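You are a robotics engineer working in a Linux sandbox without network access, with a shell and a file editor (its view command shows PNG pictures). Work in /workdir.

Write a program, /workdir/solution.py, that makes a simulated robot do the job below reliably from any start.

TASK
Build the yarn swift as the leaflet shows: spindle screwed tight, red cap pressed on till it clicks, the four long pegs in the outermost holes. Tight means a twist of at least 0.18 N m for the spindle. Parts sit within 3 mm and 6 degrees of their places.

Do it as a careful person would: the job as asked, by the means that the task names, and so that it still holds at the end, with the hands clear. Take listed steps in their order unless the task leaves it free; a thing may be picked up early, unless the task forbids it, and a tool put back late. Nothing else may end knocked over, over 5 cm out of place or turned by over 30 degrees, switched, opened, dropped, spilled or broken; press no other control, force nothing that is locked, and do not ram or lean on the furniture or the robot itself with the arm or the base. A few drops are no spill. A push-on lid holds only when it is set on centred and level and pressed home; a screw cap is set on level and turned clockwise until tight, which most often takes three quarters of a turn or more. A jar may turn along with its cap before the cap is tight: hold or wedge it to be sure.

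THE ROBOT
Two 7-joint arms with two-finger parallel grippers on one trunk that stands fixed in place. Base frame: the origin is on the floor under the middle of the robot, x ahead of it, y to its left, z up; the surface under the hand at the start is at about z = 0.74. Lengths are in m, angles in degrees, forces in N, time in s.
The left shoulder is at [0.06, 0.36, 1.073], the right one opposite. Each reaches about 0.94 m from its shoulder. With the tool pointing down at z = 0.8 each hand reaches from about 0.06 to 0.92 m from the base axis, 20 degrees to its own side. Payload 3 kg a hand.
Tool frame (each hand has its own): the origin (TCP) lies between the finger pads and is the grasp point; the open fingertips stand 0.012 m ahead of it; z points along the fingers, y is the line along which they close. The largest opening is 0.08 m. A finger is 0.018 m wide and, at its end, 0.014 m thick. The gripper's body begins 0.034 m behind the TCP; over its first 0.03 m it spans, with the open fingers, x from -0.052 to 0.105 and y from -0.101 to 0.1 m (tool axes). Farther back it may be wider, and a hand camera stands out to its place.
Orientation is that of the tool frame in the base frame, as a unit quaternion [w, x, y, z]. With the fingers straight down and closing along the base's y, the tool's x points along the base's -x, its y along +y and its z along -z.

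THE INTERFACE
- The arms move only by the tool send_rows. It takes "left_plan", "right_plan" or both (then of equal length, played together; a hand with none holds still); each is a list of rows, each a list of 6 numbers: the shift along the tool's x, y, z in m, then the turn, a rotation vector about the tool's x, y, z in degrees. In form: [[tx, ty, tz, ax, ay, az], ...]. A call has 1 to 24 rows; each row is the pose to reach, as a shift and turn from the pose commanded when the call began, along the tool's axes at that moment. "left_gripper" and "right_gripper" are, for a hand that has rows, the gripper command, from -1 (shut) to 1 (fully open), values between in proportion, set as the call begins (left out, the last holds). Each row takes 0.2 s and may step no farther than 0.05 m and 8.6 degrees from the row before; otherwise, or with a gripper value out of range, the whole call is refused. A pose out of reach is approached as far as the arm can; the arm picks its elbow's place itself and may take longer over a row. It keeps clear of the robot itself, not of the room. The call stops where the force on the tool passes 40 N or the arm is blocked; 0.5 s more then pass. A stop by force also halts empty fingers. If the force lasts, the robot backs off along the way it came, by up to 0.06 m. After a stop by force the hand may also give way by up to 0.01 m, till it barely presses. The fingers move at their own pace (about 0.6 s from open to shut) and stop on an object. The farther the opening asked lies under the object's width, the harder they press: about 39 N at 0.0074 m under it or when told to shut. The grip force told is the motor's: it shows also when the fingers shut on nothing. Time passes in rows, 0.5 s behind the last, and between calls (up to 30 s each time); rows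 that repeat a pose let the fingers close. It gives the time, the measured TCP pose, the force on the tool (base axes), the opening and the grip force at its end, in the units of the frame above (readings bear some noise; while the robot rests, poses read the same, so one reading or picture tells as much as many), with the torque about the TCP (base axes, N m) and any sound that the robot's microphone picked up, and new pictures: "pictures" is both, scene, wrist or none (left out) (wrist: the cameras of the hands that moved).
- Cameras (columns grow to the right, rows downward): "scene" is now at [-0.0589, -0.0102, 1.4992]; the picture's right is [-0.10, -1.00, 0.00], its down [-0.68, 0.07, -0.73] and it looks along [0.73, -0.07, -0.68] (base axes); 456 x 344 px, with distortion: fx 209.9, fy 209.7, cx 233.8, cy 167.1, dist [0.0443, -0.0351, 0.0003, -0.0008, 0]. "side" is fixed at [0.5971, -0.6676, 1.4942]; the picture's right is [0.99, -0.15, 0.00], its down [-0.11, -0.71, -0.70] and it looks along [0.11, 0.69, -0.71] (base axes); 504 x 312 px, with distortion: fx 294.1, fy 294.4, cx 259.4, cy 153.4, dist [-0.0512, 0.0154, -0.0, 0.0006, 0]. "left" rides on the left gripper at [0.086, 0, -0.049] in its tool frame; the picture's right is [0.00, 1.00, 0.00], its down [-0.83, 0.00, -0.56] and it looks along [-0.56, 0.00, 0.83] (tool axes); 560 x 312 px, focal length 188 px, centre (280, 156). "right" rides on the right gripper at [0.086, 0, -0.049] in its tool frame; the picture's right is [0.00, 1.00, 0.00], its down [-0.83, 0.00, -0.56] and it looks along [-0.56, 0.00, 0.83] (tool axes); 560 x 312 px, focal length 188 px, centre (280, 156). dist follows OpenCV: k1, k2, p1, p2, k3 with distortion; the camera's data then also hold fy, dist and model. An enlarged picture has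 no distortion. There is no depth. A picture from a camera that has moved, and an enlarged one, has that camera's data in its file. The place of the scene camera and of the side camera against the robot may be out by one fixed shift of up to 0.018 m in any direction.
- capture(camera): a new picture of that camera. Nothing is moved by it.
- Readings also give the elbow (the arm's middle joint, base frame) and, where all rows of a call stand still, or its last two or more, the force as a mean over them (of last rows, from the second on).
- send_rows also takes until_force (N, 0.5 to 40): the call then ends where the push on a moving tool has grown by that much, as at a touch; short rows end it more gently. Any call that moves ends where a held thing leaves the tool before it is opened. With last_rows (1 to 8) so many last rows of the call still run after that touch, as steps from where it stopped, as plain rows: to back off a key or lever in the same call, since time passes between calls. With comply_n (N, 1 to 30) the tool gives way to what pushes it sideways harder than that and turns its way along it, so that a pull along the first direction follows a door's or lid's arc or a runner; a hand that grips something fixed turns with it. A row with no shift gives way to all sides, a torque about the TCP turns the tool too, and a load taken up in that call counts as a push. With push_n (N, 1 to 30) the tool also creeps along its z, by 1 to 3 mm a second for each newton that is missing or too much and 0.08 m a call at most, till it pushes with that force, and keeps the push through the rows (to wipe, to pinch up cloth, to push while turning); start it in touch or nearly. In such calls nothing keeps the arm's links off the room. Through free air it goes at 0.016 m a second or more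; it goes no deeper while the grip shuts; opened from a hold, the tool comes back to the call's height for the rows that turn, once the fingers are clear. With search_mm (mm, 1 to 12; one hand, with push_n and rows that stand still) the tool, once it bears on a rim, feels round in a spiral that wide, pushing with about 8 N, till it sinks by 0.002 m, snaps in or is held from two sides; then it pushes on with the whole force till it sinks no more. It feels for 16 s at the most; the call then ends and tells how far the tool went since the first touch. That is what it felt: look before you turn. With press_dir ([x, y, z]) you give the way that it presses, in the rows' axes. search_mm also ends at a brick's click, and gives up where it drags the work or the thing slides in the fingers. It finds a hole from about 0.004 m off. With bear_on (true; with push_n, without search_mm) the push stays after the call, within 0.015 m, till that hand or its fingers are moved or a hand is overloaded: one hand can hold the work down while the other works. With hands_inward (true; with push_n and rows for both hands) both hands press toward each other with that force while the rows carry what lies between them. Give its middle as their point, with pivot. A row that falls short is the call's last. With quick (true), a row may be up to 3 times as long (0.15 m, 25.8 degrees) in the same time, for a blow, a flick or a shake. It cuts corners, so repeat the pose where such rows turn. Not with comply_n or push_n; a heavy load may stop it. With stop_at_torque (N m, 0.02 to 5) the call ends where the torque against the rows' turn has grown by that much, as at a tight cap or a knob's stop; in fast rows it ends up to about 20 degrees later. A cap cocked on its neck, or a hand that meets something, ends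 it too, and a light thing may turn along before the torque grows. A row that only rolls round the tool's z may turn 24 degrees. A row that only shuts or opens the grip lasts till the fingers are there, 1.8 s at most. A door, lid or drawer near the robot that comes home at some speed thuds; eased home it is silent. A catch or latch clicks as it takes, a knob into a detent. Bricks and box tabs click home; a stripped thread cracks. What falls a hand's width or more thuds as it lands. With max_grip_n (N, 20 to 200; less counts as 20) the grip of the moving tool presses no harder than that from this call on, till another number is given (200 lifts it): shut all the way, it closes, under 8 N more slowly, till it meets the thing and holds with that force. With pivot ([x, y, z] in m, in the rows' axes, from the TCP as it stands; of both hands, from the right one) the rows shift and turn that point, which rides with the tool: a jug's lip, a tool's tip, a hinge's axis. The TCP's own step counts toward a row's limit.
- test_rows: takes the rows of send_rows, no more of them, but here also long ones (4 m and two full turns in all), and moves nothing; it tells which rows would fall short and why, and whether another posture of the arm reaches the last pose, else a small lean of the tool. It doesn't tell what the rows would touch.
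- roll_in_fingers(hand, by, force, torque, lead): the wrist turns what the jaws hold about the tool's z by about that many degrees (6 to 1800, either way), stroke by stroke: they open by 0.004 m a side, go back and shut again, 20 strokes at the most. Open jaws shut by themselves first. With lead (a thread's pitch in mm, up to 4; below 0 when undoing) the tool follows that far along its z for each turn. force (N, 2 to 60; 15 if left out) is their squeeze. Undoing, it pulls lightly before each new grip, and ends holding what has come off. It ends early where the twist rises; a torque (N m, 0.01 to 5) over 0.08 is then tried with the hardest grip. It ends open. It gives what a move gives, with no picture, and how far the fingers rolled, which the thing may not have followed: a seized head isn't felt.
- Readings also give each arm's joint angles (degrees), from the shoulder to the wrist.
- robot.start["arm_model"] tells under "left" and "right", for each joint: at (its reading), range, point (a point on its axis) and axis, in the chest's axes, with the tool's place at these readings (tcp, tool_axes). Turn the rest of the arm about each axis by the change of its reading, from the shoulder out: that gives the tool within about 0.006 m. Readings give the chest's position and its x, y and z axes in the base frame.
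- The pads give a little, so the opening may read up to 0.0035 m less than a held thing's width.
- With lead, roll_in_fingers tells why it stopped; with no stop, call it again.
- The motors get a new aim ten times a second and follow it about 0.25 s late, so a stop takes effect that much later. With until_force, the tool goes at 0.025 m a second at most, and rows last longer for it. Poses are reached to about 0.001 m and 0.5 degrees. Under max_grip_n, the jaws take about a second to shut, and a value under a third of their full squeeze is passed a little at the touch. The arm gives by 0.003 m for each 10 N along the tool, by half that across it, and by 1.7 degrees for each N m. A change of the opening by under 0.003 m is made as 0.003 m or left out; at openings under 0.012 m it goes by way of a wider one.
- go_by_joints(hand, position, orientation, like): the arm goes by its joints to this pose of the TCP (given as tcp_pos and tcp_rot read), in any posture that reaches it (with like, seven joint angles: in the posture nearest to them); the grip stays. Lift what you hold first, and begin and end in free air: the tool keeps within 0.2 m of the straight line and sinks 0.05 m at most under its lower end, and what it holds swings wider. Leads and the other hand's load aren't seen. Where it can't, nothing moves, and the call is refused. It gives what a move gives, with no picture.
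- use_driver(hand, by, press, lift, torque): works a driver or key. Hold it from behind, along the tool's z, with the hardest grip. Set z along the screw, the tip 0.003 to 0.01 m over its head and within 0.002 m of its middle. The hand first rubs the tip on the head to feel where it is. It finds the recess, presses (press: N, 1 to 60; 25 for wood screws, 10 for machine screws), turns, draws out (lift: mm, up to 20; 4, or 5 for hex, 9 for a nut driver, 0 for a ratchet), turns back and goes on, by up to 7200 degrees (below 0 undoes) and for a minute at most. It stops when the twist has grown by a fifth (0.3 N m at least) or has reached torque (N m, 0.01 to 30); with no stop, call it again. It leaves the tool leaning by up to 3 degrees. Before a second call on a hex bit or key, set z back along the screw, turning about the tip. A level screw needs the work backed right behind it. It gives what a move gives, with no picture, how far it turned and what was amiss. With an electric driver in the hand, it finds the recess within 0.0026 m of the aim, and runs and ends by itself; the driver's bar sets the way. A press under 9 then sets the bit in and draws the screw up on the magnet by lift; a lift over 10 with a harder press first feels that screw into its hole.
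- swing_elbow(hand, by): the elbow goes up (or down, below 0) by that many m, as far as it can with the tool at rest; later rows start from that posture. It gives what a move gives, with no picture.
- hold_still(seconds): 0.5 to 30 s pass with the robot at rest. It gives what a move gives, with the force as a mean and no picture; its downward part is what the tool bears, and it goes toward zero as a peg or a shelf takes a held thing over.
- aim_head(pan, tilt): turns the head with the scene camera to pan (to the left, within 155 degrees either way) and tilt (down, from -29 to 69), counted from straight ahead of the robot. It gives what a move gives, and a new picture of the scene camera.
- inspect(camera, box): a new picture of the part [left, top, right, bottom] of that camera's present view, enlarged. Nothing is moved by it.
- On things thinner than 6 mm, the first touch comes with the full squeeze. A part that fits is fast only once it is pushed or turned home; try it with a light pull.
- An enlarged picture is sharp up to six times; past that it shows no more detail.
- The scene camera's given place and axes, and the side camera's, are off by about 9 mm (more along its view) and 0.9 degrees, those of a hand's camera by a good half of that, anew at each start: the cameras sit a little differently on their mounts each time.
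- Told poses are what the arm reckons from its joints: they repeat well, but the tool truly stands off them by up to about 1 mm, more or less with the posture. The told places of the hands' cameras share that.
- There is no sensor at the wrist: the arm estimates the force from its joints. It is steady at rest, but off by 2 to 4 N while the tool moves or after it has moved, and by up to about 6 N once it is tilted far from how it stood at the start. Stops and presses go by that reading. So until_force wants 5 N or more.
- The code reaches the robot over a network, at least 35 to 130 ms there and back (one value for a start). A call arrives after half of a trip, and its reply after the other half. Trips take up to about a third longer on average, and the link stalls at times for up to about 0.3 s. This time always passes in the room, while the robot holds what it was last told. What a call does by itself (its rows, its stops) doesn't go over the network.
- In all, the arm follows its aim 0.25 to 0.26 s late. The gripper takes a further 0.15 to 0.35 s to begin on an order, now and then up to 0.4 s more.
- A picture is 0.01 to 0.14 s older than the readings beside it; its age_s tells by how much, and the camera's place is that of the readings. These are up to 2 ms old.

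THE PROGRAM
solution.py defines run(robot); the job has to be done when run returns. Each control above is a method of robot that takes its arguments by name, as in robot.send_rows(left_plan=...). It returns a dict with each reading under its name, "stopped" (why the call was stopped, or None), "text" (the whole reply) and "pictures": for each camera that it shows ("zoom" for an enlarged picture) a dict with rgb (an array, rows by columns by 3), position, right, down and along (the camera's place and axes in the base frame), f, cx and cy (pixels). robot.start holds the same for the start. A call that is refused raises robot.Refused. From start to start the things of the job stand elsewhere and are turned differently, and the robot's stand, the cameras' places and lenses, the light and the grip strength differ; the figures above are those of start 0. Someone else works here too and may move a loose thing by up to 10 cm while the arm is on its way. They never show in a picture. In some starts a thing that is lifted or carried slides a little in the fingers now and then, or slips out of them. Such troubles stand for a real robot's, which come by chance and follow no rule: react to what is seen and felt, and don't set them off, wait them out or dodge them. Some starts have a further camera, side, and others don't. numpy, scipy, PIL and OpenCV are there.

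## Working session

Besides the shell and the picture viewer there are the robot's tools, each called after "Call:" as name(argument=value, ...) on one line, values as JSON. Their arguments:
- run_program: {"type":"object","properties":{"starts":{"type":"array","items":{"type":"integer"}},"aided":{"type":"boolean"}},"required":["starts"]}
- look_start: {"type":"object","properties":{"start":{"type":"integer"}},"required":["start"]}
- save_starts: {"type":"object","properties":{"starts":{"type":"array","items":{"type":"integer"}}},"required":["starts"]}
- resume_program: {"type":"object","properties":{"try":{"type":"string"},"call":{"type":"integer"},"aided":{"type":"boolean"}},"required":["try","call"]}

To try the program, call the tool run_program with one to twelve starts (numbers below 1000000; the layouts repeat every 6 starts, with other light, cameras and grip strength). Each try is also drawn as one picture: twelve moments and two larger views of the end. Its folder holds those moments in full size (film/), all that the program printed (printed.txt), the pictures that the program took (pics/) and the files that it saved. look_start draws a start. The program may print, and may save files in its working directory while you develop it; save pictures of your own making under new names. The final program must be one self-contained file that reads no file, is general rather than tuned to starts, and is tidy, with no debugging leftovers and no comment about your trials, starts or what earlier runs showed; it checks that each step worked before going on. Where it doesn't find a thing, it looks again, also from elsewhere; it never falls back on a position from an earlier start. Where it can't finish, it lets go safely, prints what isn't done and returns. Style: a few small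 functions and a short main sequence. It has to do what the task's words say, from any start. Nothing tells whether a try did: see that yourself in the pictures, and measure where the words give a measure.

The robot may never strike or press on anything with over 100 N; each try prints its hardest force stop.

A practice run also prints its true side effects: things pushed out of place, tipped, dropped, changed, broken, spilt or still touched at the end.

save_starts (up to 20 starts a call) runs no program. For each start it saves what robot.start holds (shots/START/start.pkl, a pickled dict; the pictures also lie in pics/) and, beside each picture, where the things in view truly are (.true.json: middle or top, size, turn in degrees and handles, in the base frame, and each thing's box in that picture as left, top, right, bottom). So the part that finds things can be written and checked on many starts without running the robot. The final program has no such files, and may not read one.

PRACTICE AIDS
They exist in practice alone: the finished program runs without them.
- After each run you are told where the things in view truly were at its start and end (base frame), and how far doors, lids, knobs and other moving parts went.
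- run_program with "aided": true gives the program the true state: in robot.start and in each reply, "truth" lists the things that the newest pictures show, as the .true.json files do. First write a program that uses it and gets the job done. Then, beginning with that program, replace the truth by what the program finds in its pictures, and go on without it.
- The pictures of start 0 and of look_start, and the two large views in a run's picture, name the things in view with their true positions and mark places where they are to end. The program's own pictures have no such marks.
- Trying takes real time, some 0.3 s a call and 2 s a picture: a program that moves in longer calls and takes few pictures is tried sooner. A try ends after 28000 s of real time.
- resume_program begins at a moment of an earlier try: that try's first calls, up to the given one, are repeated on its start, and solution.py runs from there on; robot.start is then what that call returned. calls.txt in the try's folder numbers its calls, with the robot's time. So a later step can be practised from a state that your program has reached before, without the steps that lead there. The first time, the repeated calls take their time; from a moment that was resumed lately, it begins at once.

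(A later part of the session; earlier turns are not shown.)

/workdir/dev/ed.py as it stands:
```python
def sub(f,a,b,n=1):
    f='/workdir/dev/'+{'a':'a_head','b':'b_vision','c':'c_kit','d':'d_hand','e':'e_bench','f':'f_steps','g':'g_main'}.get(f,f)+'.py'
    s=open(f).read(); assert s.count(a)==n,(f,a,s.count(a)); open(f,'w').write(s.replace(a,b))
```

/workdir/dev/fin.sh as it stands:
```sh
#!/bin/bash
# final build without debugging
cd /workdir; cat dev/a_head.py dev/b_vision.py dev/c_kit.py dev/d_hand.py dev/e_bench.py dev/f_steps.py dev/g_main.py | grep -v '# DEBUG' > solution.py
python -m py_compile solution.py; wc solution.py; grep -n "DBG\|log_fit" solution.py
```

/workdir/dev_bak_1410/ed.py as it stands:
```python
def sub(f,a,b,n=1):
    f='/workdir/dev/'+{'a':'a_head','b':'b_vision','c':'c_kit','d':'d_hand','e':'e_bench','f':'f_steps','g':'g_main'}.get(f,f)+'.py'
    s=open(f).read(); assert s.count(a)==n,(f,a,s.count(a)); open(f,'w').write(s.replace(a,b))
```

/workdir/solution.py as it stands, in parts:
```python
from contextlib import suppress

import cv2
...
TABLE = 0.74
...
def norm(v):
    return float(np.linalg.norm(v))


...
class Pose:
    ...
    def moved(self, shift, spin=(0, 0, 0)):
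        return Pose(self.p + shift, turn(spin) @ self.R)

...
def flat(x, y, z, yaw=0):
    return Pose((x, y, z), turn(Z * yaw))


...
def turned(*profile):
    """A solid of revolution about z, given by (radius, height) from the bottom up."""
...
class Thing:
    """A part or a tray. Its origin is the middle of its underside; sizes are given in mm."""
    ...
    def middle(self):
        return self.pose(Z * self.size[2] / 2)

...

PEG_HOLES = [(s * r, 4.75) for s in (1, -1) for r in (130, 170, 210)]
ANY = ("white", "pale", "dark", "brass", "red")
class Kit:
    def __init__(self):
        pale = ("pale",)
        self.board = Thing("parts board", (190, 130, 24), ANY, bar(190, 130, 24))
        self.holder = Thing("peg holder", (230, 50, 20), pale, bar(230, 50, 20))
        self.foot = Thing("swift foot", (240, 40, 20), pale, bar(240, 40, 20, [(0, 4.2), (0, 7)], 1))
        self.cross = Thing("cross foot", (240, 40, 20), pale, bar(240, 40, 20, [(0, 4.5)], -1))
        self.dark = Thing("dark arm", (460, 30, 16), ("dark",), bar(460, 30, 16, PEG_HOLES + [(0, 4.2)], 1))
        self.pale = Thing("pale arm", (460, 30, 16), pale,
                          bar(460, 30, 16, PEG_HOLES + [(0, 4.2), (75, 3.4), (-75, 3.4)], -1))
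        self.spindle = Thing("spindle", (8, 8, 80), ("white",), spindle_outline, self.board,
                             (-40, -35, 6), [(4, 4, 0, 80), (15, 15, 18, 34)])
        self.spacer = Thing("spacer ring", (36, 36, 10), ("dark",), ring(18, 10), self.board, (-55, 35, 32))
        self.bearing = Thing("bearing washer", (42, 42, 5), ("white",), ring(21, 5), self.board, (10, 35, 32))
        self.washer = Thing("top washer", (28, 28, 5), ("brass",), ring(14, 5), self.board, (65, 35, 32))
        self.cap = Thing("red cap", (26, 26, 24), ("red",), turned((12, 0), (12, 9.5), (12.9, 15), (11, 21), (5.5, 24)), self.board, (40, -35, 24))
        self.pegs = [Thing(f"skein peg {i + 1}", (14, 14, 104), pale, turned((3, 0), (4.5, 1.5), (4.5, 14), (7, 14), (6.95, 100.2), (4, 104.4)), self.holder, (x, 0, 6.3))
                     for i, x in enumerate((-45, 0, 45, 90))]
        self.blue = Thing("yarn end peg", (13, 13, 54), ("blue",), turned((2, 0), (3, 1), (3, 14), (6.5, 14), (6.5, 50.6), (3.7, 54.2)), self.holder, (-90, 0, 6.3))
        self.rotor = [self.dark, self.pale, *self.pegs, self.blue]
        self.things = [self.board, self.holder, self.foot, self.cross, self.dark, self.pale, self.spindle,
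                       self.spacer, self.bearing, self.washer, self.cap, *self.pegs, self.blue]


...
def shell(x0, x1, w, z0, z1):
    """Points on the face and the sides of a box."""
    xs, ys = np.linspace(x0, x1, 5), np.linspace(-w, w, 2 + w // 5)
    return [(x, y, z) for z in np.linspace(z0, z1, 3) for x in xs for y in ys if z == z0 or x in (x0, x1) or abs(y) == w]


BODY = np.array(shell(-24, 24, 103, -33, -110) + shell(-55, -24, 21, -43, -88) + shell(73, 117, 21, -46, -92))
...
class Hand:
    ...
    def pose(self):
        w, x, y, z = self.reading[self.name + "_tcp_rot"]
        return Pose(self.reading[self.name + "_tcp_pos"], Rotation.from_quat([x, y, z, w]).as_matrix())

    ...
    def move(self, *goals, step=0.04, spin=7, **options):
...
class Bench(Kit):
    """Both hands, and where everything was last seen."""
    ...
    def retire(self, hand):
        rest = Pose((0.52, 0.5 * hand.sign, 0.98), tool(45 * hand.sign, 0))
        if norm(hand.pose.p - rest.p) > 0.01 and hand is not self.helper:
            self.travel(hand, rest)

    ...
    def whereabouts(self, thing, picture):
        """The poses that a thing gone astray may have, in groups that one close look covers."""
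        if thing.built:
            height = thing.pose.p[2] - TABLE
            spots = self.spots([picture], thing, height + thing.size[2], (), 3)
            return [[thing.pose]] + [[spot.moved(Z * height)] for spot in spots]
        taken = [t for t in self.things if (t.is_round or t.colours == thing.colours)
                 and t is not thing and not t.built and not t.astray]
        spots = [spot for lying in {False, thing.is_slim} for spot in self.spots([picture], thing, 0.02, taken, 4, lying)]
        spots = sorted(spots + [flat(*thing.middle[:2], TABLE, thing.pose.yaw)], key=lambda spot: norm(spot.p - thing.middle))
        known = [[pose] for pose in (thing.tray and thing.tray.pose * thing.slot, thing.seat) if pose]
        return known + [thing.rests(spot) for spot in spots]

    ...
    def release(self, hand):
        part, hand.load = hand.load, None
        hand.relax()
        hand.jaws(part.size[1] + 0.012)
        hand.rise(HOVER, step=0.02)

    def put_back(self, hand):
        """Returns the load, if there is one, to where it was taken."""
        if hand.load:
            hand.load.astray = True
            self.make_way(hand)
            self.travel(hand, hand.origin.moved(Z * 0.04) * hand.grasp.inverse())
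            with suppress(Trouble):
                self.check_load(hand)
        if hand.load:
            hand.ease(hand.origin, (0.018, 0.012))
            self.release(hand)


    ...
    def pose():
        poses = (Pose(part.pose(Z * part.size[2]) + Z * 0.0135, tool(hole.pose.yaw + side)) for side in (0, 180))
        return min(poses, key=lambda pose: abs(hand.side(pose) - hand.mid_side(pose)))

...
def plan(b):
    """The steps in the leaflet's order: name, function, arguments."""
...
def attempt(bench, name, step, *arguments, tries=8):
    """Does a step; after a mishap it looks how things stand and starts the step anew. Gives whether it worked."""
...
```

```bash
cd /workdir; cat dev/f_steps.py dev/g_main.py
```

```text
# ---------------------------------------------------------------- moving parts about

def drag(bench, part):
    """Draws a part to where it can be gripped, with the shut fingers on its top; gives whether there was a way."""
    def serves(way):
        swept = np.vstack([hull + way * share for share in (0.25, 0.5, 0.75, 1)])
        return (bench.clearance(swept, [part]) > min(room, 0.01) and swept[:, 0].min() > bench.edge
                and bench.choose(part, part.pose.moved(way), loose_grips(part), (), 0.012)[0])

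    hull = part.pose(part.hull)
    room = bench.clearance(hull, [part]) - 2 * MM
    ways = [towards(yaw) * length for length in (0.03, 0.06, 0.09) for yaw in range(0, 360, 30)]
    tops = [vec(*part.pose((x, 0, part.size[2] / 2))[:2], hull[:, 2].max() + 5 * MM)
            for x in ((0,) if part.is_round else (0.035, -0.035, 0.07, -0.07, 0.1, -0.1))]
    axes = [tool(side, tilt) for tilt in (0, 15, 30, 40) for side in range(0, 360, 15)]
    touches = [part.pose.inverse() * Pose(top - R[:, 2] * 0.012, R) for top in tops for R in axes]
    if not bench.choose(part, part.pose, touches, (), shut=True)[0]:
        return False
    for way in filter(serves, ways):
        hand, touch = bench.choose(part, part.pose, touches, [part.pose.moved(way)], shut=True)
        if hand:
            bench.make_way(hand)
            bench.travel(hand, (part.pose * touch).moved(Z * HOVER), 0.04)
            bench.sight(hand, part, 10)
            hand.jaws(0)
            hand.approach(part.pose * touch)
            hand.press(8)
            hand.slide(hand.pose.moved(way), 8)
            hand.rise(HOVER, step=0.01)
            bench.find(part)
            return True
    return False


def shift(bench, part, goal):
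    """Moves a part to another place on the table."""
    hand = take(bench, part, loose_grips(part), [goal])
    hand.rise(5 * MM)
    bench.travel(hand, goal.moved(Z * 5 * MM) * hand.grasp.inverse())
    bench.check_load(hand)
    hand.carry(goal, step=2 * MM, until_force=8)
    bench.release(hand)
    part.pose = goal
    bench.sight(hand, part, 10)


def spin(bench, angle):
    """Turns the arms on the spindle."""
    def arc(arm, grip):
        return [arm.pose.moved(0, Z * a) * grip for a in np.linspace(0, angle, 2 + int(abs(angle) / 4))]

    ways = [(hand, arm, grip) for grip in bar_grips((100,), (0, 15, -15)) for arm in (bench.dark, bench.pale)
            for hand in reversed(bench.hands) if not hand.load and bench.admits(hand, arm.pose * grip, arm)
            and all(hand.reaches(pose.moved(pose.p / 50)) for pose in arc(arm, grip))]
    if not ways:
        raise Trouble("no way to turn the arms")
    hand, arm, grip = ways[0]
    bench.make_way(hand)
    bench.travel(hand, (arm.pose * grip).moved(Z * HOVER), 0.042)
    bench.sight(hand, arm, 4, 8)
    bench.close_on(hand, arm, grip)
    hand.follow(arc(arm, arm.pose.inverse() * hand.pose), until_force=12)
    bench.place(arm, flat(*arm.pose.p, (hand.pose * grip.inverse()).yaw))
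    hand.jaws(0.042)
    hand.rise(HOVER, step=0.02)
    bench.sight(hand, arm, 4, 5)


def take(bench, part, grips, goals):
    """Grips a part; one that lies awkwardly is first drawn to a free place."""
    def serves(place):
        return (bench.clearance(place(part.hull), [part]) > 0.03 and bench.choose(part, place, grips, goals, 0.015)[0]
                and bench.choose(part, part.pose, loose_grips(part), [place])[0])

    def within_reach(grips, goals=()):
        return bench.holding(part) or bench.choose(part, part.pose, grips, goals)[0]

    for _ in range(4):
        if within_reach(grips, goals) or within_reach(loose_grips(part)):
            break
        if not drag(bench, part) and bench.pale.built and norm(part.middle - bench.pale.middle) < 0.33:
            spin(bench, 25)
    else:
        raise Lost(part, "lies where no hand can grip it")
    if not within_reach(grips, goals):
        spins = (0,) if part.is_round and part.pose.lean < 45 else (0, 45, -45, 90, -90, 135, -135, 180)
        places = (part.levelled(part.pose, point, a) for point in bench.points_near(part.middle) for a in spins)
        place = next(filter(serves, places), None)
        if not place:
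            raise Trouble(f"no room to grip the {part.name}")
        shift(bench, part, place)
    return bench.pick(part, grips, goals)


def stand_up(bench, part):
    """Brings a round part that fell over upright: a peg between the fingers, any other on the table."""
    def way(point, yaw):
        """The tool's poses with the part's foot on the table: tilted back as far as it goes, and upright."""
        start = part.laid(point, yaw, lean)
        return start * hand.grasp.inverse(), Pose(start.p + Z * (height + 8 * MM), tool(yaw + 180))

    share, tilt = (0.8, 45) if part is bench.spindle else (0.75, 40) if part.is_slim else (0.5, 40)
    hand = take(bench, part, fallen_grips(part, (share,), (tilt,)), ())
    hand.rise(0.03, step=0.005)
    bench.check_load(hand)
    hull, height = hand.grasp.inverse()(gripper_hull(hand.opening)), hand.grasp.inverse()(Z * 8 * MM)[2]
    lean = next(a for a in range(0, 180, 3) if part.laid(Z * 0, 0, a)(hull)[:, 2].min() > 2 * MM)
    for point in bench.points_near(part.middle):
        start, end = way(point, heading(point - hand.shoulder) + 135 * hand.sign + 180)
        if all(bench.admits(hand, pose.moved(Z * 2 * MM), part, 0.02) for pose in (start, end)):
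            break
    else:
        raise Trouble(f"no room to stand the {part.name} up")
    bench.travel(hand, start.moved(Z * 8 * MM))
    hand.move(start, step=2 * MM, until_force=8)
    if part not in bench.rotor:
        bench.release(hand)
        return bench.find(part)
    hand.press(12)
    hand.slide(end, 12)
    hand.relax()
    hand.grasp = hand.pose.inverse() * flat(*hand.pose.p[:2], TABLE, part.pose.yaw)
    hand.rise(0.03, step=0.005)
    bench.check_load(hand)


def set_upright(bench, part):
    """Sees to it that a round part is upright, wherever it is."""
    for _ in range(3):
        if part.pose.lean > 45:
            stand_up(bench, part)
    if part.pose.lean > 45:
        raise Trouble(f"the {part.name} lies on its side")


# ---------------------------------------------------------------- joining parts

SHAFT = 81.5


def over(part, z, yaw=0):
    """The place on a part's axis, z mm over the table."""
    return flat(*part.pose((0, 0, part.size[2]))[:2], TABLE + z * MM, yaw)


def on_shaft(part):
    """A stacked part's outline together with the shaft."""
    bottom = (part.pose.p[2] - TABLE) / MM
    return part.outline if part.name == "spindle" else with_shaft(part.outline, part.size[2] / MM + 1, SHAFT - bottom)


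def aim(bench, hand, target, seats, entry, **look):
    """Sees the load and its target from one place, beside the way in, then brings the load over its seat."""
    def effort(seat):
        tcp = seat.moved(Z * entry) * hand.grasp.inverse()
        cramped = sum(not bench.admits(hand, tcp, part, margin) for margin in (0, 0.012))
        return abs(hand.side(tcp) - hand.side(hand.pose)) + 400 * cramped

    part = hand.load
    hand.rise(max(0.025, seats()[0].p[2] + entry + 0.01 - part.pose.p[2]), step=0.005)
    bench.make_way(hand)
    for height in (0.03, 0.01):
        tcp = min(seats(), key=effort) * hand.grasp.inverse()
        asides = [-0.027 * X] if part.is_round else [0.06 * Y, -0.06 * Y]
        poses = [tcp.moved(turn(Z * hand.side(tcp)) @ aside + Z * (entry + height)) for aside in asides]
        bench.travel(hand, next(filter(hand.reaches, poses), poses[-1]))
        bench.check_load(hand)
    centre, reach = seats()[0].p, min(75, target.blocks[:, 0].max() / MM + 6)
    points = np.vstack([centre + Z * entry, flat(*centre[:2], target.pose.p[2])(circle(reach, 0)[:, :3] * MM)])
    bench.sight(hand, target, 6 if target.is_round else 12, points=points, **look)
    part.seat = min(seats(), key=lambda seat: abs(wrap(seat.yaw - part.pose.yaw)))
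    if effort(part.seat) > 800:
        raise Trouble(f"the {part.name} sits badly in the fingers")
    hand.carry(part.seat.moved(Z * (entry + 0.005)), step=0.02)


def lower(hand, edges, stop=0):
    """Brings the load down past the edges at these heights, to `stop` over its seat."""
    if not hand.ease(hand.load.seat, edges, stop):
        hand.carry(hand.load.seat.moved(Z * (edges[0] + 0.018)), step=4 * MM)
        raise Trouble(f"the {hand.load.name} does not go down")


def let_go(bench, hand):
    """Releases the load and checks that it sits in its seat."""
    part = hand.load
    bench.release(hand)
    part.pose = part.seat
    lean = part.play if part.is_round else 2
    bench.sight(hand, part, 6, spread=(5, 5, 3, lean, lean, 3))
    if not bench.seated(part):
        raise Trouble(f"the {part.name} does not sit in its place")


# ---------------------------------------------------------------- the feet and the spindle

TIGHT = 0.18
# The cross foot's way into the lap, as shifts (mm) and tilts about its middle (degrees): each notch
# takes hold of the other foot with one wall first and draws it into line.
LAP = [(42, 3, 30, 0, 10), (42, 3, 20, 0, 10), (42, -2, 20, 0, 10), (42, -9, 16.5, 0, 0), (42, -9, 13, 4, 0),
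       (2.5, -9, 10, 4, 0), (-2, -9, 9.8, 4, 0), (-9, -9, 8, 0, 0), (-9, -9, 0, 0, 0)]


def park(bench, arm):
    """Lays an arm aside, along the table's edge, to clear the middle."""
    places = [flat(bench.edge + x, y, TABLE, 90) for y in (-0.44, -0.5, 0.5) for x in np.arange(0.04, 0.2, 0.005)]
    free = [p for p in places if bench.clearance(p(arm.hull), [arm]) > 0.034]
    if not free:
        raise Trouble(f"no room for the {arm.name}")
    if bench.holding(arm) or norm(free[0].p - arm.pose.p) > 0.02:
        shift(bench, arm, nearer_way(free[0], arm.pose))


def set_foot(bench):
    """Brings the foot to a place that both hands reach and where the arms can swing."""
    def room(place):
        feet = np.vstack([place(bench.foot.hull), (place * flat(0, 0, 0, 90))(bench.cross.hull)])
        arms = place(circle(230, 55)[:, :3] * MM)
        return min(bench.clearance(feet, [bench.foot]), bench.clearance(arms) + 0.01, 0.025)

    places = [flat(bench.edge + x, y, TABLE, 90) for x in (0.14, 0.16, 0.18) for y in (-0.03, -0.06, 0, -0.09, 0.03)]
    shift(bench, bench.foot, nearer_way(max(places, key=room), bench.foot.pose))
    bench.foot.built = True


def cross_feet(bench, cross):
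    def seats():
        return both_ways(flat(*bench.foot.pose.p[:2], TABLE, bench.foot.pose.yaw + 90))

    hand = take(bench, cross, bar_grips((35,), (0, 10, -10, 20)), seats())
    aim(bench, hand, bench.foot, seats, 0.02)
    way = max(both_ways(cross.seat), key=lambda way: (way.inverse() * cross.seat * hand.grasp.inverse()).p[0])
    poses = [way * Pose(vec(x, y, z) * MM, turn((roll, pitch, 0))) * way.inverse() * cross.seat
             for x, y, z, pitch, roll in LAP]
    hand.carry(poses[0])
    for pose in poses[1:]:
        if not hand.approach(pose * hand.grasp.inverse(), 1.5 * MM, 2 * MM):
            break
    if cross.pose.p[2] > TABLE + 3 * MM:
        hand.rise(0.025, step=4 * MM)
        raise Trouble("the cross foot does not go into the lap")
    bench.place(bench.foot, flat(*poses[-1].p, bench.foot.pose.yaw))
    let_go(bench, hand)


def set_spindle(bench, spindle):
    def seats():
        return any_way(over(bench.cross, 10))

    set_upright(bench, spindle)
    hand = bench.pick(spindle, round_grips(spindle, 56, (0,)), seats())
    aim(bench, hand, bench.cross, seats, 0.01)
    lower(hand, (0.01,))
    hand.load, spindle.tray, spindle.built = None, None, True


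def wind(hand, shaft):
    """Turns the spindle by its shaft until it is down and the fingers begin to slide on it."""
    for _ in range(12):
        hand.jaws(0.02)
        hand.move(Pose(shaft, tool(hand.mid_side(hand.pose) + 140)), step=0.01, spin=8.4)
        hand.jaws(0)
        hand.press(15)
        height = hand.pose.p[2]
        hand.press(15, 270, 48)
        sunk = height - hand.pose.p[2]
        print("   stroke", "%.1f" % (sunk / MM), hand.pose.p)  # DEBUG
        hand.relax()
        if sunk > 3.5 * MM:
            break
    hand.jaws(0.05)


def tighten(bench, hand, push):
    """Twists the spindle by its collar while pressing the feet on the table; gives whether it is tight."""
    cross, radius, spin = bench.cross, 0.015, 30
    grip = Pose((*cross.pose.p[:2], TABLE + 0.042), tool(heading(cross.pose.p - hand.shoulder) + 10 * hand.sign, 40))
    hand.rise(0.06)
    bench.travel(hand, grip.moved(Z * 0.06))
    bench.sight(hand, cross, 8, 45)
    before = cross.pose.yaw
    hand.move(grip.moved((cross.pose.p - grip.p) * (1, 1, 0)), step=0.005, until_force=10)
    hand.jaws(0)
    hand.press(push)
    height = hand.pose.p[2]
    hand.press(push, spin, 12)
    sunk = height - hand.pose.p[2]
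    hand.relax()
    hand.jaws(0.05)
    hand.rise(0.06)
    bench.sight(hand, cross, 8, spin + 2)
    # Pads that slide round the collar slide down it too, in the ratio of the twisting force to the push.
    twist = radius * push * radius * np.radians(spin) / sunk if sunk > MM else 0
    print("   feet turned %.1f sunk %.1f twist %.2f" % (wrap(before - cross.pose.yaw), sunk / MM, twist))  # DEBUG
    return twist > 1.2 * TIGHT or wrap(before - cross.pose.yaw) > 4


def screw_spindle(bench):
    spindle = bench.spindle
    hand = min(bench.hands, key=lambda hand: norm(hand.pose.p - spindle.pose.p))
    spindle.pose = over(spindle, 2)
    for push in (10, 8, 10, 6):
        if hand.opening > 0.02:
            bench.make_way(hand)
            bench.travel(hand, Pose(spindle.pose.p + Z * 0.115, tool(hand.mid_side(spindle.pose) + 140)), 0.05)
            bench.sight(hand, bench.cross, 8)
        wind(hand, vec(*spindle.pose.p[:2], TABLE + 0.062))
        if tighten(bench, hand, push):
            bench.sight(hand, spindle, 3, spread=(1, 1, 6, 0.5, 0.5, 3))
            height, spindle.pose = spindle.pose.p[2] - TABLE, over(spindle, 2)
            if height < 5 * MM:
                return
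    raise Trouble("the spindle does not get tight")


# ---------------------------------------------------------------- the stack on the spindle

def stack_ring(bench, ring, below, z):
    def seats():
        return any_way(over(below, z))

    def free(gap):
        return bench.admits(hand, ring.seat.moved(Z * gap) * hand.grasp.inverse(), ring, 0)

    set_upright(bench, ring)
    entry = (SHAFT - z) * MM
    grips = round_grips(ring, ring.size[2] / 2 / MM, (25, 10, 0), (7, 9, 11))
    hand = take(bench, ring, grips, [seat.moved(Z * entry) for seat in seats()])
    aim(bench, hand, below, seats, entry, outline=on_shaft(below))
    lower(hand, (entry,), next(filter(free, np.arange(0.5, 12) * MM), 0.008))
    let_go(bench, hand)


def stack_arm(bench, arm, below, along, angle):
    def seats():
        return both_ways(over(below, 51, along.pose.yaw + angle))

    entry = (SHAFT - 51) * MM
    hand = take(bench, arm, bar_grips((30,), (0, 10, -10, 20)), [seat.moved(Z * entry) for seat in seats()])
    aim(bench, hand, below, seats, entry, outline=on_shaft(below))
    lower(hand, (entry,) if below.is_round else (entry - 0.008, 0.008))
    let_go(bench, hand)


def clicked(bench):
    """Whether the cap has been heard to snap on, and not to pop off since."""
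    heard = " ".join(bench.sounds)
    return heard.rfind("snap") > heard.rfind("pop")


def press_cap(bench):
    def seats():
        return any_way(over(bench.pale, 73))

    cap, entry = bench.cap, (SHAFT - 73) * MM
    if not clicked(bench):
        cap.built = False
        set_upright(bench, cap)
        hand = take(bench, cap, round_grips(cap, 15, (0,)), [seat.moved(Z * entry) for seat in seats()])
        aim(bench, hand, bench.pale, seats, entry, outline=on_shaft(bench.pale))
        for tries in range(10):
            hand.carry(cap.seat.moved(Z * (entry + MM) + sidestep(tries)), step=2 * MM)
            hand.press(12 + tries / 2, rows=6)
            print("   cap", tries, "%.1f" % ((cap.pose.p[2] - cap.seat.p[2]) / MM), hand.force)  # DEBUG
            if cap.pose.p[2] - cap.seat.p[2] < entry / 2:
                break
            hand.rise(4 * MM)
        for force in (20, 28) if cap.pose.p[2] - cap.seat.p[2] < entry / 2 else ():
            if not clicked(bench):
                hand.press(force, rows=6)
        if not clicked(bench):
            hand.rise(0.02, step=4 * MM)
            raise Trouble("the red cap does not click")
        bench.release(hand)
    cap.pose, cap.tray, cap.built = cap.seat, None, True


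# ---------------------------------------------------------------- the pegs

def socket(arm, radius):
    """The stretch of an arm round one of its holes."""
    def outline(eye):
        edges = arm.outline(eye + X * radius) - vec(radius, 0, 0, 0, 0, 0)
        return edges[np.abs(edges[:, 0]) < 50]

    hole = Thing(f"hole in the {arm.name}", (40, 30, 16), arm.colours, outline)
    hole.pose, hole.whole = arm.pose * Pose(X * radius * MM), arm
    return hole


def peg_in(bench, hole):
    return next((p for p in bench.rotor if p.is_round and p.built and norm(p.pose.p - hole.pose.p) < 0.03), None)


def brace(bench, hand, hole):
    """Sets the hand's shut fingers just over this end of an arm, or over its peg, so that it cannot rise."""
    def pose():
        poses = (Pose(part.pose(Z * part.size[2]) + Z * 0.0135, tool(hole.pose.yaw + side)) for side in (0, 180))
        return min(poses, key=lambda pose: abs(hand.side(pose) - hand.mid_side(pose)))

    part = peg_in(bench, hole) or hole
    bench.make_way(hand)
    bench.travel(hand, pose().moved(Z * 0.05), 0.05)
    bench.sight(hand, part, 8, 2, (9, 9, 1, 2, 2, 3))
    hand.jaws(0)
    hand.move(pose().moved(Z * 0.008))
    hand.move(pose(), step=0.002)
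    bench.helper = hand


def push_home(hand, helper):
    """Pushes the peg into its hole in small steps, while the helper keeps the arm level."""
    seat, stop, free = hand.load.seat, helper.pose.moved(-Z * MM), hand.force[2]
    log = []  # DEBUG
    for _ in range(30):
        height, push = hand.load.pose.p[2] - seat.p[2], hand.force[2] - free
        log.append("%.0f:%.0f" % (height / MM, push))  # DEBUG
        if push > (28 if height > 0 else 16) or height < -7 * MM:
            break
        hand.carry(seat.moved(Z * (height - 2.5 * MM)))
        helper.move(stop)
    print("   push", *log)  # DEBUG
    for _ in range(8):
        if hand.force[2] - free > 5:
            hand.rise(1.5 * MM)
            helper.rise(1.5 * MM)
    if height > MM:
        hand.rise(0.02, step=4 * MM)
    helper.rise(0.03, step=4 * MM)
    if height > MM:
        raise Trouble(f"the {hand.load.name} does not go into its hole")


def set_peg(bench, peg, places):
    """Pushes the peg into the nearest of these holes that is still free."""
    def seats():
        return [seat for seat in any_way(flat(*hole.pose(Z * 2 * MM)))
                if abs((seat * hand.grasp.inverse()).R[:, 1] @ hole.pose.R[:, 0]) < 0.1]

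    def bearing(place):
        return wrap(heading(socket(*place).pose.p - bench.dark.pose.p) - 90 * hand.sign)

    set_upright(bench, peg)
    hand = bench.holding(peg) or bench.nearest(peg.pose.p)
    begun = peg.seat and not hand.load and norm(peg.pose.p - peg.seat.p) < 0.014
    arm, radius = min((p for p in places if not peg_in(bench, socket(*p))), key=lambda p: abs(bearing(p)))
    if abs(bearing((arm, radius))) > 22 and not begun:
        spin(bench, -bearing((arm, radius)))
    brace(bench, bench.other(hand), socket(arm, -np.sign(radius) * 210))
    hole = socket(arm, radius)
    bench.pick(peg, round_grips(peg, peg.size[2] / MM - 16, (0, 15, 30)), any_way(hole.pose.moved(Z * 0.03)))
    if begun:
        peg.seat = flat(*peg.pose.p[:2], peg.seat.p[2], peg.pose.yaw)
    else:
        aim(bench, hand, hole, seats, 0.014, spread=(9, 9, 3, 1, 1, 3))
    bench.helper = None
    push_home(hand, bench.other(hand))
    let_go(bench, hand)


def set_skein_pegs(bench):
    """Sets the long pegs in the outermost holes; one that fell over comes last."""
    holes = [(arm, radius) for arm in (bench.dark, bench.pale) for radius in (210, -210)]
    while loose := [peg for peg in bench.pegs if not bench.seated(peg)]:
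        set_peg(bench, min(loose, key=lambda peg: (not bench.holding(peg), peg.pose.lean > 20)), holes)


def set_arms(bench):
    """Turns the arms to halfway between the feet."""
    for _ in range(3):
        angle = wrap(bench.foot.pose.yaw + 45 - bench.dark.pose.yaw, 180)
        if abs(angle) < 3:
            return
        spin(bench, angle)


# ---------------------------------------------------------------- the job

def plan(b):
    """The steps in the leaflet's order: name, function, arguments."""
    return [("clear the pale arm away", park, b.pale), ("clear the dark arm away", park, b.dark),
            ("swift foot", set_foot), ("cross foot", cross_feet, b.cross),
            ("spindle set in", set_spindle, b.spindle), ("spindle tight", screw_spindle),
            ("spacer ring", stack_ring, b.spacer, b.spindle, 36),
            ("bearing washer", stack_ring, b.bearing, b.spacer, 46),
            ("dark arm", stack_arm, b.dark, b.bearing, b.foot, 45),
            ("pale arm", stack_arm, b.pale, b.dark, b.dark, 90),
            ("top washer", stack_ring, b.washer, b.pale, 67), ("red cap", press_cap),
            ("skein pegs", set_skein_pegs),
            ("yarn end peg", set_peg, b.blue, [(b.pale, 75), (b.pale, -75)]),
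            ("red cap still on", press_cap), ("arms between the feet", set_arms)]


def recover(bench, regrip):
    """Looks over the table, then closely at the swift and at all that went astray."""
    bench.helper = None
    for hand in bench.hands if regrip else ():
        bench.put_back(hand)
    bench.survey()
    swift = [thing for thing in (bench.dark, bench.cross, bench.foot) if thing.built][:1]
    for thing in swift + [thing for thing in bench.things if thing.astray and thing not in swift]:
        bench.find(thing)
        thing.astray = False


def attempt(bench, name, step, *arguments, tries=8):
    """Does a step; after a mishap it looks how things stand and starts the step anew. Gives whether it worked."""
    for number in range(tries):
        try:
            if number or not bench.surveys:
                recover(bench, regrip=number % 2 == 0)
            if not (arguments and bench.seated(arguments[0])):
                step(bench, *arguments)
            return True
        except (Trouble, bench.hands[0].robot.Refused) as trouble:
            print(f"{name}: {trouble}")
            checkpoint(bench, "%s%d" % ("trouble", DBG['calls']))  # DEBUG
    return False


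def run(robot):
    bench = Bench(robot)
    steps = plan(bench)
    while steps and attempt(bench, *steps[0]):
        steps.pop(0)
    bench.helper = None
    for hand in bench.hands:
        with suppress(Trouble, robot.Refused):
            bench.put_back(hand)
        with suppress(Trouble, robot.Refused):
            bench.retire(hand)
    print("Not done: " + ", ".join(step[0] for step in steps) if steps else "The swift is built.")
```

```bash
cd /workdir; mkdir -p dev_bak_1715; cp dev/*.py dev/*.sh dev_bak_1715/; cat > /tmp/e1.py <<'EOF'
exec(open('/workdir/dev/ed.py').read())
sub('a','from contextlib import suppress\n','''"""Builds the yarn swift.

Every part is found and measured by laying its outline on the edges in the hand cameras' pictures.
Each step ends with a check; after a mishap the table is looked over and the step is begun anew.
"""
from contextlib import suppress
''')
sub('c','''        self.cap = Thing("red cap", (26, 26, 24), ("red",), turned((12, 0), (12, 9.5), (12.9, 15), (11, 21), (5.5, 24)), self.board, (40, -35, 24))
        self.pegs = [Thing(f"skein peg {i + 1}", (14, 14, 104), pale, turned((3, 0), (4.5, 1.5), (4.5, 14), (7, 14), (6.95, 100.2), (4, 104.4)), self.holder, (x, 0, 6.3))
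                     for i, x in enumerate((-45, 0, 45, 90))]
        self.blue = Thing("yarn end peg", (13, 13, 54), ("blue",), turned((2, 0), (3, 1), (3, 14), (6.5, 14), (6.5, 50.6), (3.7, 54.2)), self.holder, (-90, 0, 6.3))
''','''        self.cap = Thing("red cap", (26, 26, 24), ("red",), CAP, self.board, (40, -35, 24))
        self.pegs = [Thing(f"skein peg {i + 1}", (14, 14, 104), pale, LONG_PEG, self.holder, (x, 0, 6.3))
                     for i, x in enumerate((-45, 0, 45, 90))]
        self.blue = Thing("yarn end peg", (13, 13, 54), ("blue",), SHORT_PEG, self.holder, (-90, 0, 6.3))
''')
sub('c','''PEG_HOLES = [''','''CAP = turned((12, 0), (12, 9.5), (12.9, 15), (11, 21), (5.5, 24))
LONG_PEG = turned((3, 0), (4.5, 1.5), (4.5, 14), (7, 14), (6.95, 100.2), (4, 104.4))
SHORT_PEG = turned((2, 0), (3, 1), (3, 14), (6.5, 14), (6.5, 50.6), (3.7, 54.2))
PEG_HOLES = [''')
sub('d','''    return [(x, y, z) for z in np.linspace(z0, z1, 3) for x in xs for y in ys if z == z0 or x in (x0, x1) or abs(y) == w]
''','''    return [(x, y, z) for z in np.linspace(z0, z1, 3) for x in xs for y in ys
            if z == z0 or x in (x0, x1) or abs(y) == w]
''')
sub('e','''        spots = [spot for lying in {False, thing.is_slim} for spot in self.spots([picture], thing, 0.02, taken, 4, lying)]
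        spots = sorted(spots + [flat(*thing.middle[:2], TABLE, thing.pose.yaw)], key=lambda spot: norm(spot.p - thing.middle))
''','''        spots = [flat(*thing.middle[:2], TABLE, thing.pose.yaw)]
        for lying in {False, thing.is_slim}:
            spots += self.spots([picture], thing, 0.02, taken, 4, lying)
        spots.sort(key=lambda spot: norm(spot.p - thing.middle))
''')
sub('g','''def run(robot):
    bench = Bench(robot)
    steps = plan(bench)
    while steps and attempt(bench, *steps[0]):
        steps.pop(0)
    bench.helper = None
    for hand in bench.hands:
        with suppress(Trouble, robot.Refused):
            bench.put_back(hand)
        with suppress(Trouble, robot.Refused):
            bench.retire(hand)
''','''def withdraw(bench):
    """Lets go of whatever is still held and takes both hands clear."""
    bench.helper = None
    for hand in bench.hands:
        for action in (bench.put_back, bench.set_down, bench.retire):
            with suppress(Trouble, hand.robot.Refused):
                action(hand)


def run(robot):
    bench = Bench(robot)
    steps = plan(bench)
    while steps and attempt(bench, *steps[0]):
        steps.pop(0)
    withdraw(bench)
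''')
sub('e','''    def put_back(self, hand):
''','''    def set_down(self, hand):
        """Lowers the load, if there is one, until it meets something, and lets go."""
        if hand.load:
            hand.move(hand.pose.moved(Z * (TABLE - hand.pose.p[2])), step=0.005, until_force=8)
            self.release(hand)

    def put_back(self, hand):
''')
EOF
python /tmp/e1.py; dev/fin.sh; awk 'length>120{print FILENAME": "FNR}' solution.py; python -m pyflakes solution.py 2>&1 | head; cat dev/m3.py
```

```text
 1617  9678 75561 solution.py
python3.13: No module named pyflakes
TAGS='p1 p2 foot cross spindle tight spacer bearing dark pale washer cap pegs blue cap2 finish'.split()
def run(robot):
    DBG['keep']=1
    b=Bench(robot); steps=list(zip(TAGS,plan(b)))
    if CK:
        restore(b); steps=steps[TAGS.index(TAG)+1:] if TAG in TAGS else steps
    for tag,step in steps:
        if not attempt(b,*step):
            print('FAILED',tag); break
        checkpoint(b,tag)
    else:
        for hand in b.hands: b.retire(hand)
        print('ALL DONE')
    print(' '*2100+'.')
```

```bash
cd /workdir; python - <<'EOF'
import ast,re,builtins
src=open('solution.py').read(); t=ast.parse(src)
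for n in ast.walk(t):
    if isinstance(n,(ast.FunctionDef,ast.ClassDef)) and not n.name.startswith('__'):
        if len(re.findall(r'\b'+n.name+r'\b',src))<2: print('unused',n.name)
for n in t.body:
    if isinstance(n,ast.Assign):
        for x in ast.walk(n.targets[0]):
            if isinstance(x,ast.Name) and len(re.findall(r'\b'+x.id+r'\b',src))<2: print('unused',x.id)
defined=set(dir(builtins))
for n in ast.walk(t):
    if isinstance(n,(ast.FunctionDef,ast.ClassDef)): defined.add(n.name)
    if isinstance(n,ast.Name) and isinstance(n.ctx,ast.Store): defined.add(n.id)
    if isinstance(n,ast.arg): defined.add(n.arg)
    if isinstance(n,ast.alias): defined.add(n.asname or n.name)
    if isinstance(n,ast.ExceptHandler) and n.name: defined.add(n.name)
print({n.id for n in ast.walk(t) if isinstance(n,ast.Name) and n.id not in defined})
EOF
grep -n "print(" solution.py
```

```text
unused run
set()
1598:            print(f"{name}: {trouble}")
1617:    print("Not done: " + ", ".join(step[0] for step in steps) if steps else "The swift is built.")
```

Call:
run_program(starts=[40,41,42,43,44,45])

```text
start 40: the program ran to its end; ended at 1340 s after 833 calls; force stops 0; side effects: none; picture: runs/064_start40/film.png
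truly, at the start (base frame, m): swift foot middle [0.823, -0.053, 0.75], turned -99.0 degrees; cross foot middle [0.89, 0.205, 0.75], turned 1.0 degrees; spacer ring middle [0.846, -0.272, 0.777], turned -96.0 degrees; bearing washer middle [0.84, -0.336, 0.774], turned -96.0 degrees; top washer middle [0.834, -0.391, 0.774], turned -96.0 degrees; dark swift arm middle [0.68, -0.06, 0.748], turned -90.0 degrees; pale swift arm middle [0.622, -0.028, 0.748], turned -93.0 degrees; skein peg middle [0.66, 0.312, 0.798], turned -91.0 degrees; skein peg middle [0.705, 0.311, 0.798], turned -91.0 degrees; skein peg middle [0.75, 0.31, 0.798], turned -91.0 degrees; skein peg middle [0.795, 0.309, 0.798], turned -91.0 degrees; yarn end peg middle [0.615, 0.312, 0.773], turned -91.0 degrees; spindle middle [0.775, -0.279, 0.786], turned -96.0 degrees; spindle cap middle [0.767, -0.359, 0.776], turned -96.0 degrees; parts board middle [0.806, -0.323, 0.758], turned -96.0 degrees
truly, at the end (base frame, m): swift foot middle [0.68, -0.015, 0.75], turned -99.0 degrees; cross foot middle [0.68, -0.015, 0.75], turned -9.0 degrees; spacer ring middle [0.68, -0.015, 0.781], turned -111.0 degrees; bearing washer middle [0.68, -0.015, 0.788], turned 159.0 degrees; top washer middle [0.68, -0.015, 0.809], turned -98.0 degrees; dark swift arm middle [0.68, -0.015, 0.799], turned -55.0 degrees; pale swift arm middle [0.68, -0.015, 0.799], turned 36.0 degrees; skein peg middle [0.559, 0.157, 0.845], turned 38.0 degrees; skein peg middle [0.509, -0.138, 0.845], turned 126.0 degrees; skein peg middle [0.801, -0.185, 0.845], turned -138.0 degrees; skein peg middle [0.85, 0.108, 0.845], turned -47.0 degrees; yarn end peg middle [0.74, 0.029, 0.82], turned -53.0 degrees; spindle middle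 [0.68, -0.015, 0.782], turned -111.0 degrees; spindle cap middle [0.68, -0.015, 0.825], turned -101.0 degrees; peg holder middle [0.705, 0.311, 0.75], turned -91.0 degrees; parts board middle [0.806, -0.323, 0.758], turned -96.0 degrees
The swift is built.

start 41: the program ran to its end; ended at 1417 s after 862 calls; force stops 0; side effects: none; picture: runs/064_start41/film.png
truly, at the start (base frame, m): swift foot middle [0.769, -0.048, 0.75], turned -91.0 degrees; cross foot middle [0.85, 0.182, 0.75], turned 1.0 degrees; spacer ring middle [0.822, -0.296, 0.777], turned -60.0 degrees; bearing washer middle [0.855, -0.352, 0.774], turned -60.0 degrees; top washer middle [0.883, -0.399, 0.774], turned -60.0 degrees; dark swift arm middle [0.664, -0.003, 0.748], turned -89.0 degrees; pale swift arm middle [0.601, -0.059, 0.748], turned -88.0 degrees; skein peg middle [0.766, 0.336, 0.798], turned -102.0 degrees; skein peg middle [0.81, 0.326, 0.798], turned -102.0 degrees; skein peg middle [0.854, 0.317, 0.798], turned -102.0 degrees; skein peg middle [0.898, 0.307, 0.798], turned -102.0 degrees; yarn end peg middle [0.722, 0.345, 0.773], turned -102.0 degrees; spindle middle [0.769, -0.344, 0.786], turned -60.0 degrees; spindle cap middle [0.809, -0.413, 0.776], turned -60.0 degrees; peg holder middle [0.81, 0.326, 0.75], turned -102.0 degrees; parts board middle [0.819, -0.361, 0.758], turned -60.0 degrees
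truly, at the end (base frame, m): swift foot middle [0.685, -0.019, 0.75], turned -94.0 degrees; cross foot middle [0.685, -0.019, 0.75], turned -4.0 degrees; spacer ring middle [0.685, -0.019, 0.781], turned -42.0 degrees; bearing washer middle [0.685, -0.019, 0.788], turned 51.0 degrees; top washer middle [0.686, -0.019, 0.809], turned 116.0 degrees; dark swift arm middle [0.686, -0.019, 0.799], turned 131.0 degrees; pale swift arm middle [0.686, -0.019, 0.799], turned -139.0 degrees; skein peg middle [0.822, -0.179, 0.845], turned -150.0 degrees; skein peg middle [0.526, -0.157, 0.845], turned 118.0 degrees; skein peg middle [0.55, 0.139, 0.845], turned 28.0 degrees; skein peg middle [0.843, 0.119, 0.845], turned -60.0 degrees; yarn end peg middle [0.741, 0.029, 0.82], turned -59.0 degrees; spindle middle [0.685, -0.019, 0.782], turned -65.0 degrees; spindle cap middle [0.685, -0.019, 0.825], turned -60.0 degrees; parts board middle [0.819, -0.362, 0.758], turned -60.0 degrees; peg holder middle [0.81, 0.326, 0.75], turned -102.0 degrees
skein pegs: the skein peg 1 does not sit in its place
skein pegs: the skein peg 1 is not seen where it should be
The swift is built.

start 42: the program ran to its end; ended at 1476 s after 880 calls; force stops 0; side effects: none; picture: runs/064_start42/film.png
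truly, at the start (base frame, m): swift foot middle [0.806, -0.067, 0.75], turned -117.0 degrees; cross foot middle [0.804, 0.177, 0.75], turned 2.0 degrees; spacer ring middle [0.867, -0.288, 0.777], turned -92.0 degrees; bearing washer middle [0.865, -0.353, 0.774], turned -92.0 degrees; top washer middle [0.864, -0.408, 0.774], turned -92.0 degrees; dark swift arm middle [0.678, -0.097, 0.748], turned -90.0 degrees; pale swift arm middle [0.594, -0.103, 0.748], turned -88.0 degrees; skein peg middle [0.757, 0.283, 0.798], turned -87.0 degrees; skein peg middle [0.802, 0.285, 0.798], turned -87.0 degrees; skein peg middle [0.847, 0.287, 0.798], turned -87.0 degrees; skein peg middle [0.892, 0.289, 0.798], turned -87.0 degrees; yarn end peg middle [0.712, 0.281, 0.773], turned -87.0 degrees; spindle middle [0.796, -0.301, 0.786], turned -92.0 degrees; spindle cap middle [0.794, -0.381, 0.776], turned -92.0 degrees; peg holder middle [0.802, 0.285, 0.75], turned -87.0 degrees; parts board middle [0.83, -0.342, 0.758], turned -92.0 degrees
truly, at the end (base frame, m): swift foot middle [0.683, -0.023, 0.75], turned -92.0 degrees; cross foot middle [0.683, -0.023, 0.75], turned -2.0 degrees; spacer ring middle [0.682, -0.023, 0.781], turned -87.0 degrees; bearing washer middle [0.682, -0.024, 0.788], turned 3.0 degrees; top washer middle [0.683, -0.023, 0.809], turned 93.0 degrees; dark swift arm middle [0.682, -0.023, 0.799], turned 133.0 degrees; pale swift arm middle [0.682, -0.023, 0.799], turned -136.0 degrees; skein peg middle [0.826, -0.177, 0.845], turned -125.0 degrees; skein peg middle [0.53, -0.169, 0.845], turned 147.0 degrees; skein peg middle [0.54, 0.129, 0.845], turned 57.0 degrees; skein peg middle [0.834, 0.122, 0.845], turned -30.0 degrees; yarn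 end peg middle [0.736, 0.028, 0.82], turned -47.0 degrees; spindle middle [0.683, -0.023, 0.782], turned -102.0 degrees; spindle cap middle [0.683, -0.023, 0.825], turned -85.0 degrees; parts board middle [0.83, -0.342, 0.758], turned -92.0 degrees; peg holder middle [0.803, 0.287, 0.75], turned -87.0 degrees
spacer ring: the spacer ring slipped out of the fingers
skein pegs: the skein peg 4 slipped out of the fingers
The swift is built.

start 43: the program ran to its end; ended at 1457 s after 885 calls; force stops 0; side effects: none; picture: runs/064_start43/film.png
truly, at the start (base frame, m): swift foot middle [0.769, -0.037, 0.75], turned -95.0 degrees; cross foot middle [0.809, 0.166, 0.75], turned -3.0 degrees; spacer ring middle [0.865, -0.287, 0.777], turned -89.0 degrees; bearing washer middle [0.866, -0.352, 0.774], turned -89.0 degrees; top washer middle [0.867, -0.407, 0.774], turned -89.0 degrees; dark swift arm middle [0.681, -0.121, 0.748], turned -96.0 degrees; pale swift arm middle [0.571, -0.049, 0.748], turned -89.0 degrees; skein peg middle [0.721, 0.277, 0.798], turned -61.0 degrees; skein peg middle [0.76, 0.299, 0.798], turned -61.0 degrees; skein peg middle [0.8, 0.321, 0.798], turned -61.0 degrees; skein peg middle [0.839, 0.343, 0.798], turned -61.0 degrees; yarn end peg middle [0.682, 0.255, 0.773], turned -61.0 degrees; spindle middle [0.795, -0.303, 0.786], turned -89.0 degrees; spindle cap middle [0.797, -0.383, 0.776], turned -89.0 degrees; parts board middle [0.831, -0.342, 0.758], turned -89.0 degrees
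truly, at the end (base frame, m): swift foot middle [0.686, -0.023, 0.75], turned -126.0 degrees; cross foot middle [0.686, -0.023, 0.75], turned -36.0 degrees; spacer ring middle [0.685, -0.023, 0.781], turned -75.0 degrees; bearing washer middle [0.685, -0.023, 0.788], turned 16.0 degrees; top washer middle [0.686, -0.023, 0.809], turned 95.0 degrees; dark swift arm middle [0.686, -0.023, 0.799], turned 99.0 degrees; pale swift arm middle [0.686, -0.023, 0.799], turned -170.0 degrees; skein peg middle [0.719, -0.23, 0.845], turned -129.0 degrees; skein peg middle [0.479, -0.059, 0.845], turned 129.0 degrees; skein peg middle [0.653, 0.184, 0.845], turned 41.0 degrees; skein peg middle [0.893, 0.013, 0.845], turned -47.0 degrees; yarn end peg middle [0.759, -0.01, 0.82], turned -24.0 degrees; spindle middle [0.686, -0.023, 0.782], turned -129.0 degrees; spindle cap middle [0.686, -0.023, 0.825], turned -89.0 degrees; peg holder middle [0.76, 0.299, 0.75], turned -61.0 degrees; parts board middle [0.831, -0.342, 0.758], turned -89.0 degrees
skein pegs: the skein peg 1 is not seen where it should be
The swift is built.

start 44: the program ran to its end; ended at 1384 s after 819 calls; force stops 0; side effects: none; picture: runs/064_start44/film.png
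truly, at the start (base frame, m): swift foot middle [0.833, -0.005, 0.75], turned -64.0 degrees; cross foot middle [0.805, 0.184, 0.75], turned 7.0 degrees; spacer ring middle [0.837, -0.251, 0.777], turned -79.0 degrees; bearing washer middle [0.849, -0.314, 0.774], turned -79.0 degrees; top washer middle [0.86, -0.368, 0.774], turned -79.0 degrees; dark swift arm middle [0.666, -0.098, 0.748], turned -86.0 degrees; pale swift arm middle [0.592, -0.12, 0.748], turned -92.0 degrees; skein peg middle [0.767, 0.305, 0.798], turned -56.0 degrees; skein peg middle [0.804, 0.33, 0.798], turned -56.0 degrees; skein peg middle [0.842, 0.355, 0.798], turned -56.0 degrees; skein peg middle [0.879, 0.38, 0.798], turned -56.0 degrees; yarn end peg middle [0.729, 0.28, 0.773], turned -56.0 degrees; spindle middle [0.771, -0.278, 0.786], turned -79.0 degrees; spindle cap middle [0.786, -0.357, 0.776], turned -79.0 degrees; peg holder middle [0.804, 0.33, 0.75], turned -56.0 degrees; parts board middle [0.813, -0.311, 0.758], turned -79.0 degrees
truly, at the end (base frame, m): swift foot middle [0.682, -0.021, 0.75], turned -98.0 degrees; cross foot middle [0.682, -0.021, 0.75], turned -8.0 degrees; spacer ring middle [0.682, -0.021, 0.781], turned -94.0 degrees; bearing washer middle [0.682, -0.021, 0.788], turned 93.0 degrees; top washer middle [0.682, -0.02, 0.809], turned -74.0 degrees; dark swift arm middle [0.682, -0.02, 0.799], turned -51.0 degrees; pale swift arm middle [0.682, -0.02, 0.799], turned 40.0 degrees; skein peg middle [0.549, 0.143, 0.845], turned 81.0 degrees; skein peg middle [0.52, -0.155, 0.845], turned 170.0 degrees; skein peg middle [0.814, -0.182, 0.845], turned -111.0 degrees; skein peg middle [0.843, 0.114, 0.845], turned -20.0 degrees; yarn end peg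 middle [0.739, 0.027, 0.82], turned -11.0 degrees; spindle middle [0.682, -0.021, 0.782], turned -87.0 degrees; spindle cap middle [0.682, -0.021, 0.825], turned -80.0 degrees; peg holder middle [0.804, 0.33, 0.75], turned -56.0 degrees; parts board middle [0.813, -0.311, 0.758], turned -79.0 degrees
The swift is built.

start 45: the program ran to its end; ended at 1376 s after 845 calls; force stops 0; side effects: none; picture: runs/064_start45/film.png
truly, at the start (base frame, m): swift foot middle [0.815, 0.003, 0.75], turned -55.0 degrees; cross foot middle [0.802, 0.193, 0.75], turned 9.0 degrees; spacer ring middle [0.862, -0.242, 0.777], turned -100.0 degrees; bearing washer middle [0.851, -0.306, 0.774], turned -100.0 degrees; top washer middle [0.841, -0.36, 0.774], turned -100.0 degrees; dark swift arm middle [0.681, -0.11, 0.748], turned -89.0 degrees; pale swift arm middle [0.621, -0.006, 0.748], turned -90.0 degrees; skein peg middle [0.642, 0.313, 0.798], turned -100.0 degrees; skein peg middle [0.686, 0.305, 0.798], turned -100.0 degrees; skein peg middle [0.73, 0.297, 0.798], turned -100.0 degrees; skein peg middle [0.775, 0.289, 0.798], turned -100.0 degrees; yarn end peg middle [0.597, 0.321, 0.773], turned -100.0 degrees; spindle middle [0.79, -0.245, 0.786], turned -100.0 degrees; spindle cap middle [0.777, -0.324, 0.776], turned -100.0 degrees; peg holder middle [0.686, 0.305, 0.75], turned -100.0 degrees; parts board middle [0.818, -0.291, 0.758], turned -100.0 degrees
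truly, at the end (base frame, m): swift foot middle [0.664, -0.009, 0.75], turned -93.0 degrees; cross foot middle [0.664, -0.009, 0.75], turned -3.0 degrees; spacer ring middle [0.664, -0.009, 0.781], turned -87.0 degrees; bearing washer middle [0.664, -0.009, 0.788], turned 8.0 degrees; top washer middle [0.664, -0.008, 0.809], turned 77.0 degrees; dark swift arm middle [0.664, -0.009, 0.799], turned 131.0 degrees; pale swift arm middle [0.664, -0.009, 0.799], turned -139.0 degrees; skein peg middle [0.8, -0.168, 0.845], turned -155.0 degrees; skein peg middle [0.505, -0.147, 0.845], turned 121.0 degrees; skein peg middle [0.527, 0.15, 0.845], turned 33.0 degrees; skein peg middle [0.821, 0.13, 0.845], turned -56.0 degrees; yarn end peg middle [0.719, 0.041, 0.82], turned -62.0 degrees; spindle middle [0.664, -0.009, 0.782], turned -104.0 degrees; spindle cap middle [0.664, -0.009, 0.825], turned -103.0 degrees; peg holder middle [0.686, 0.305, 0.75], turned -100.0 degrees; parts board middle [0.818, -0.291, 0.758], turned -100.0 degrees
skein pegs: the skein peg 2 slipped out of the fingers
The swift is built.
```

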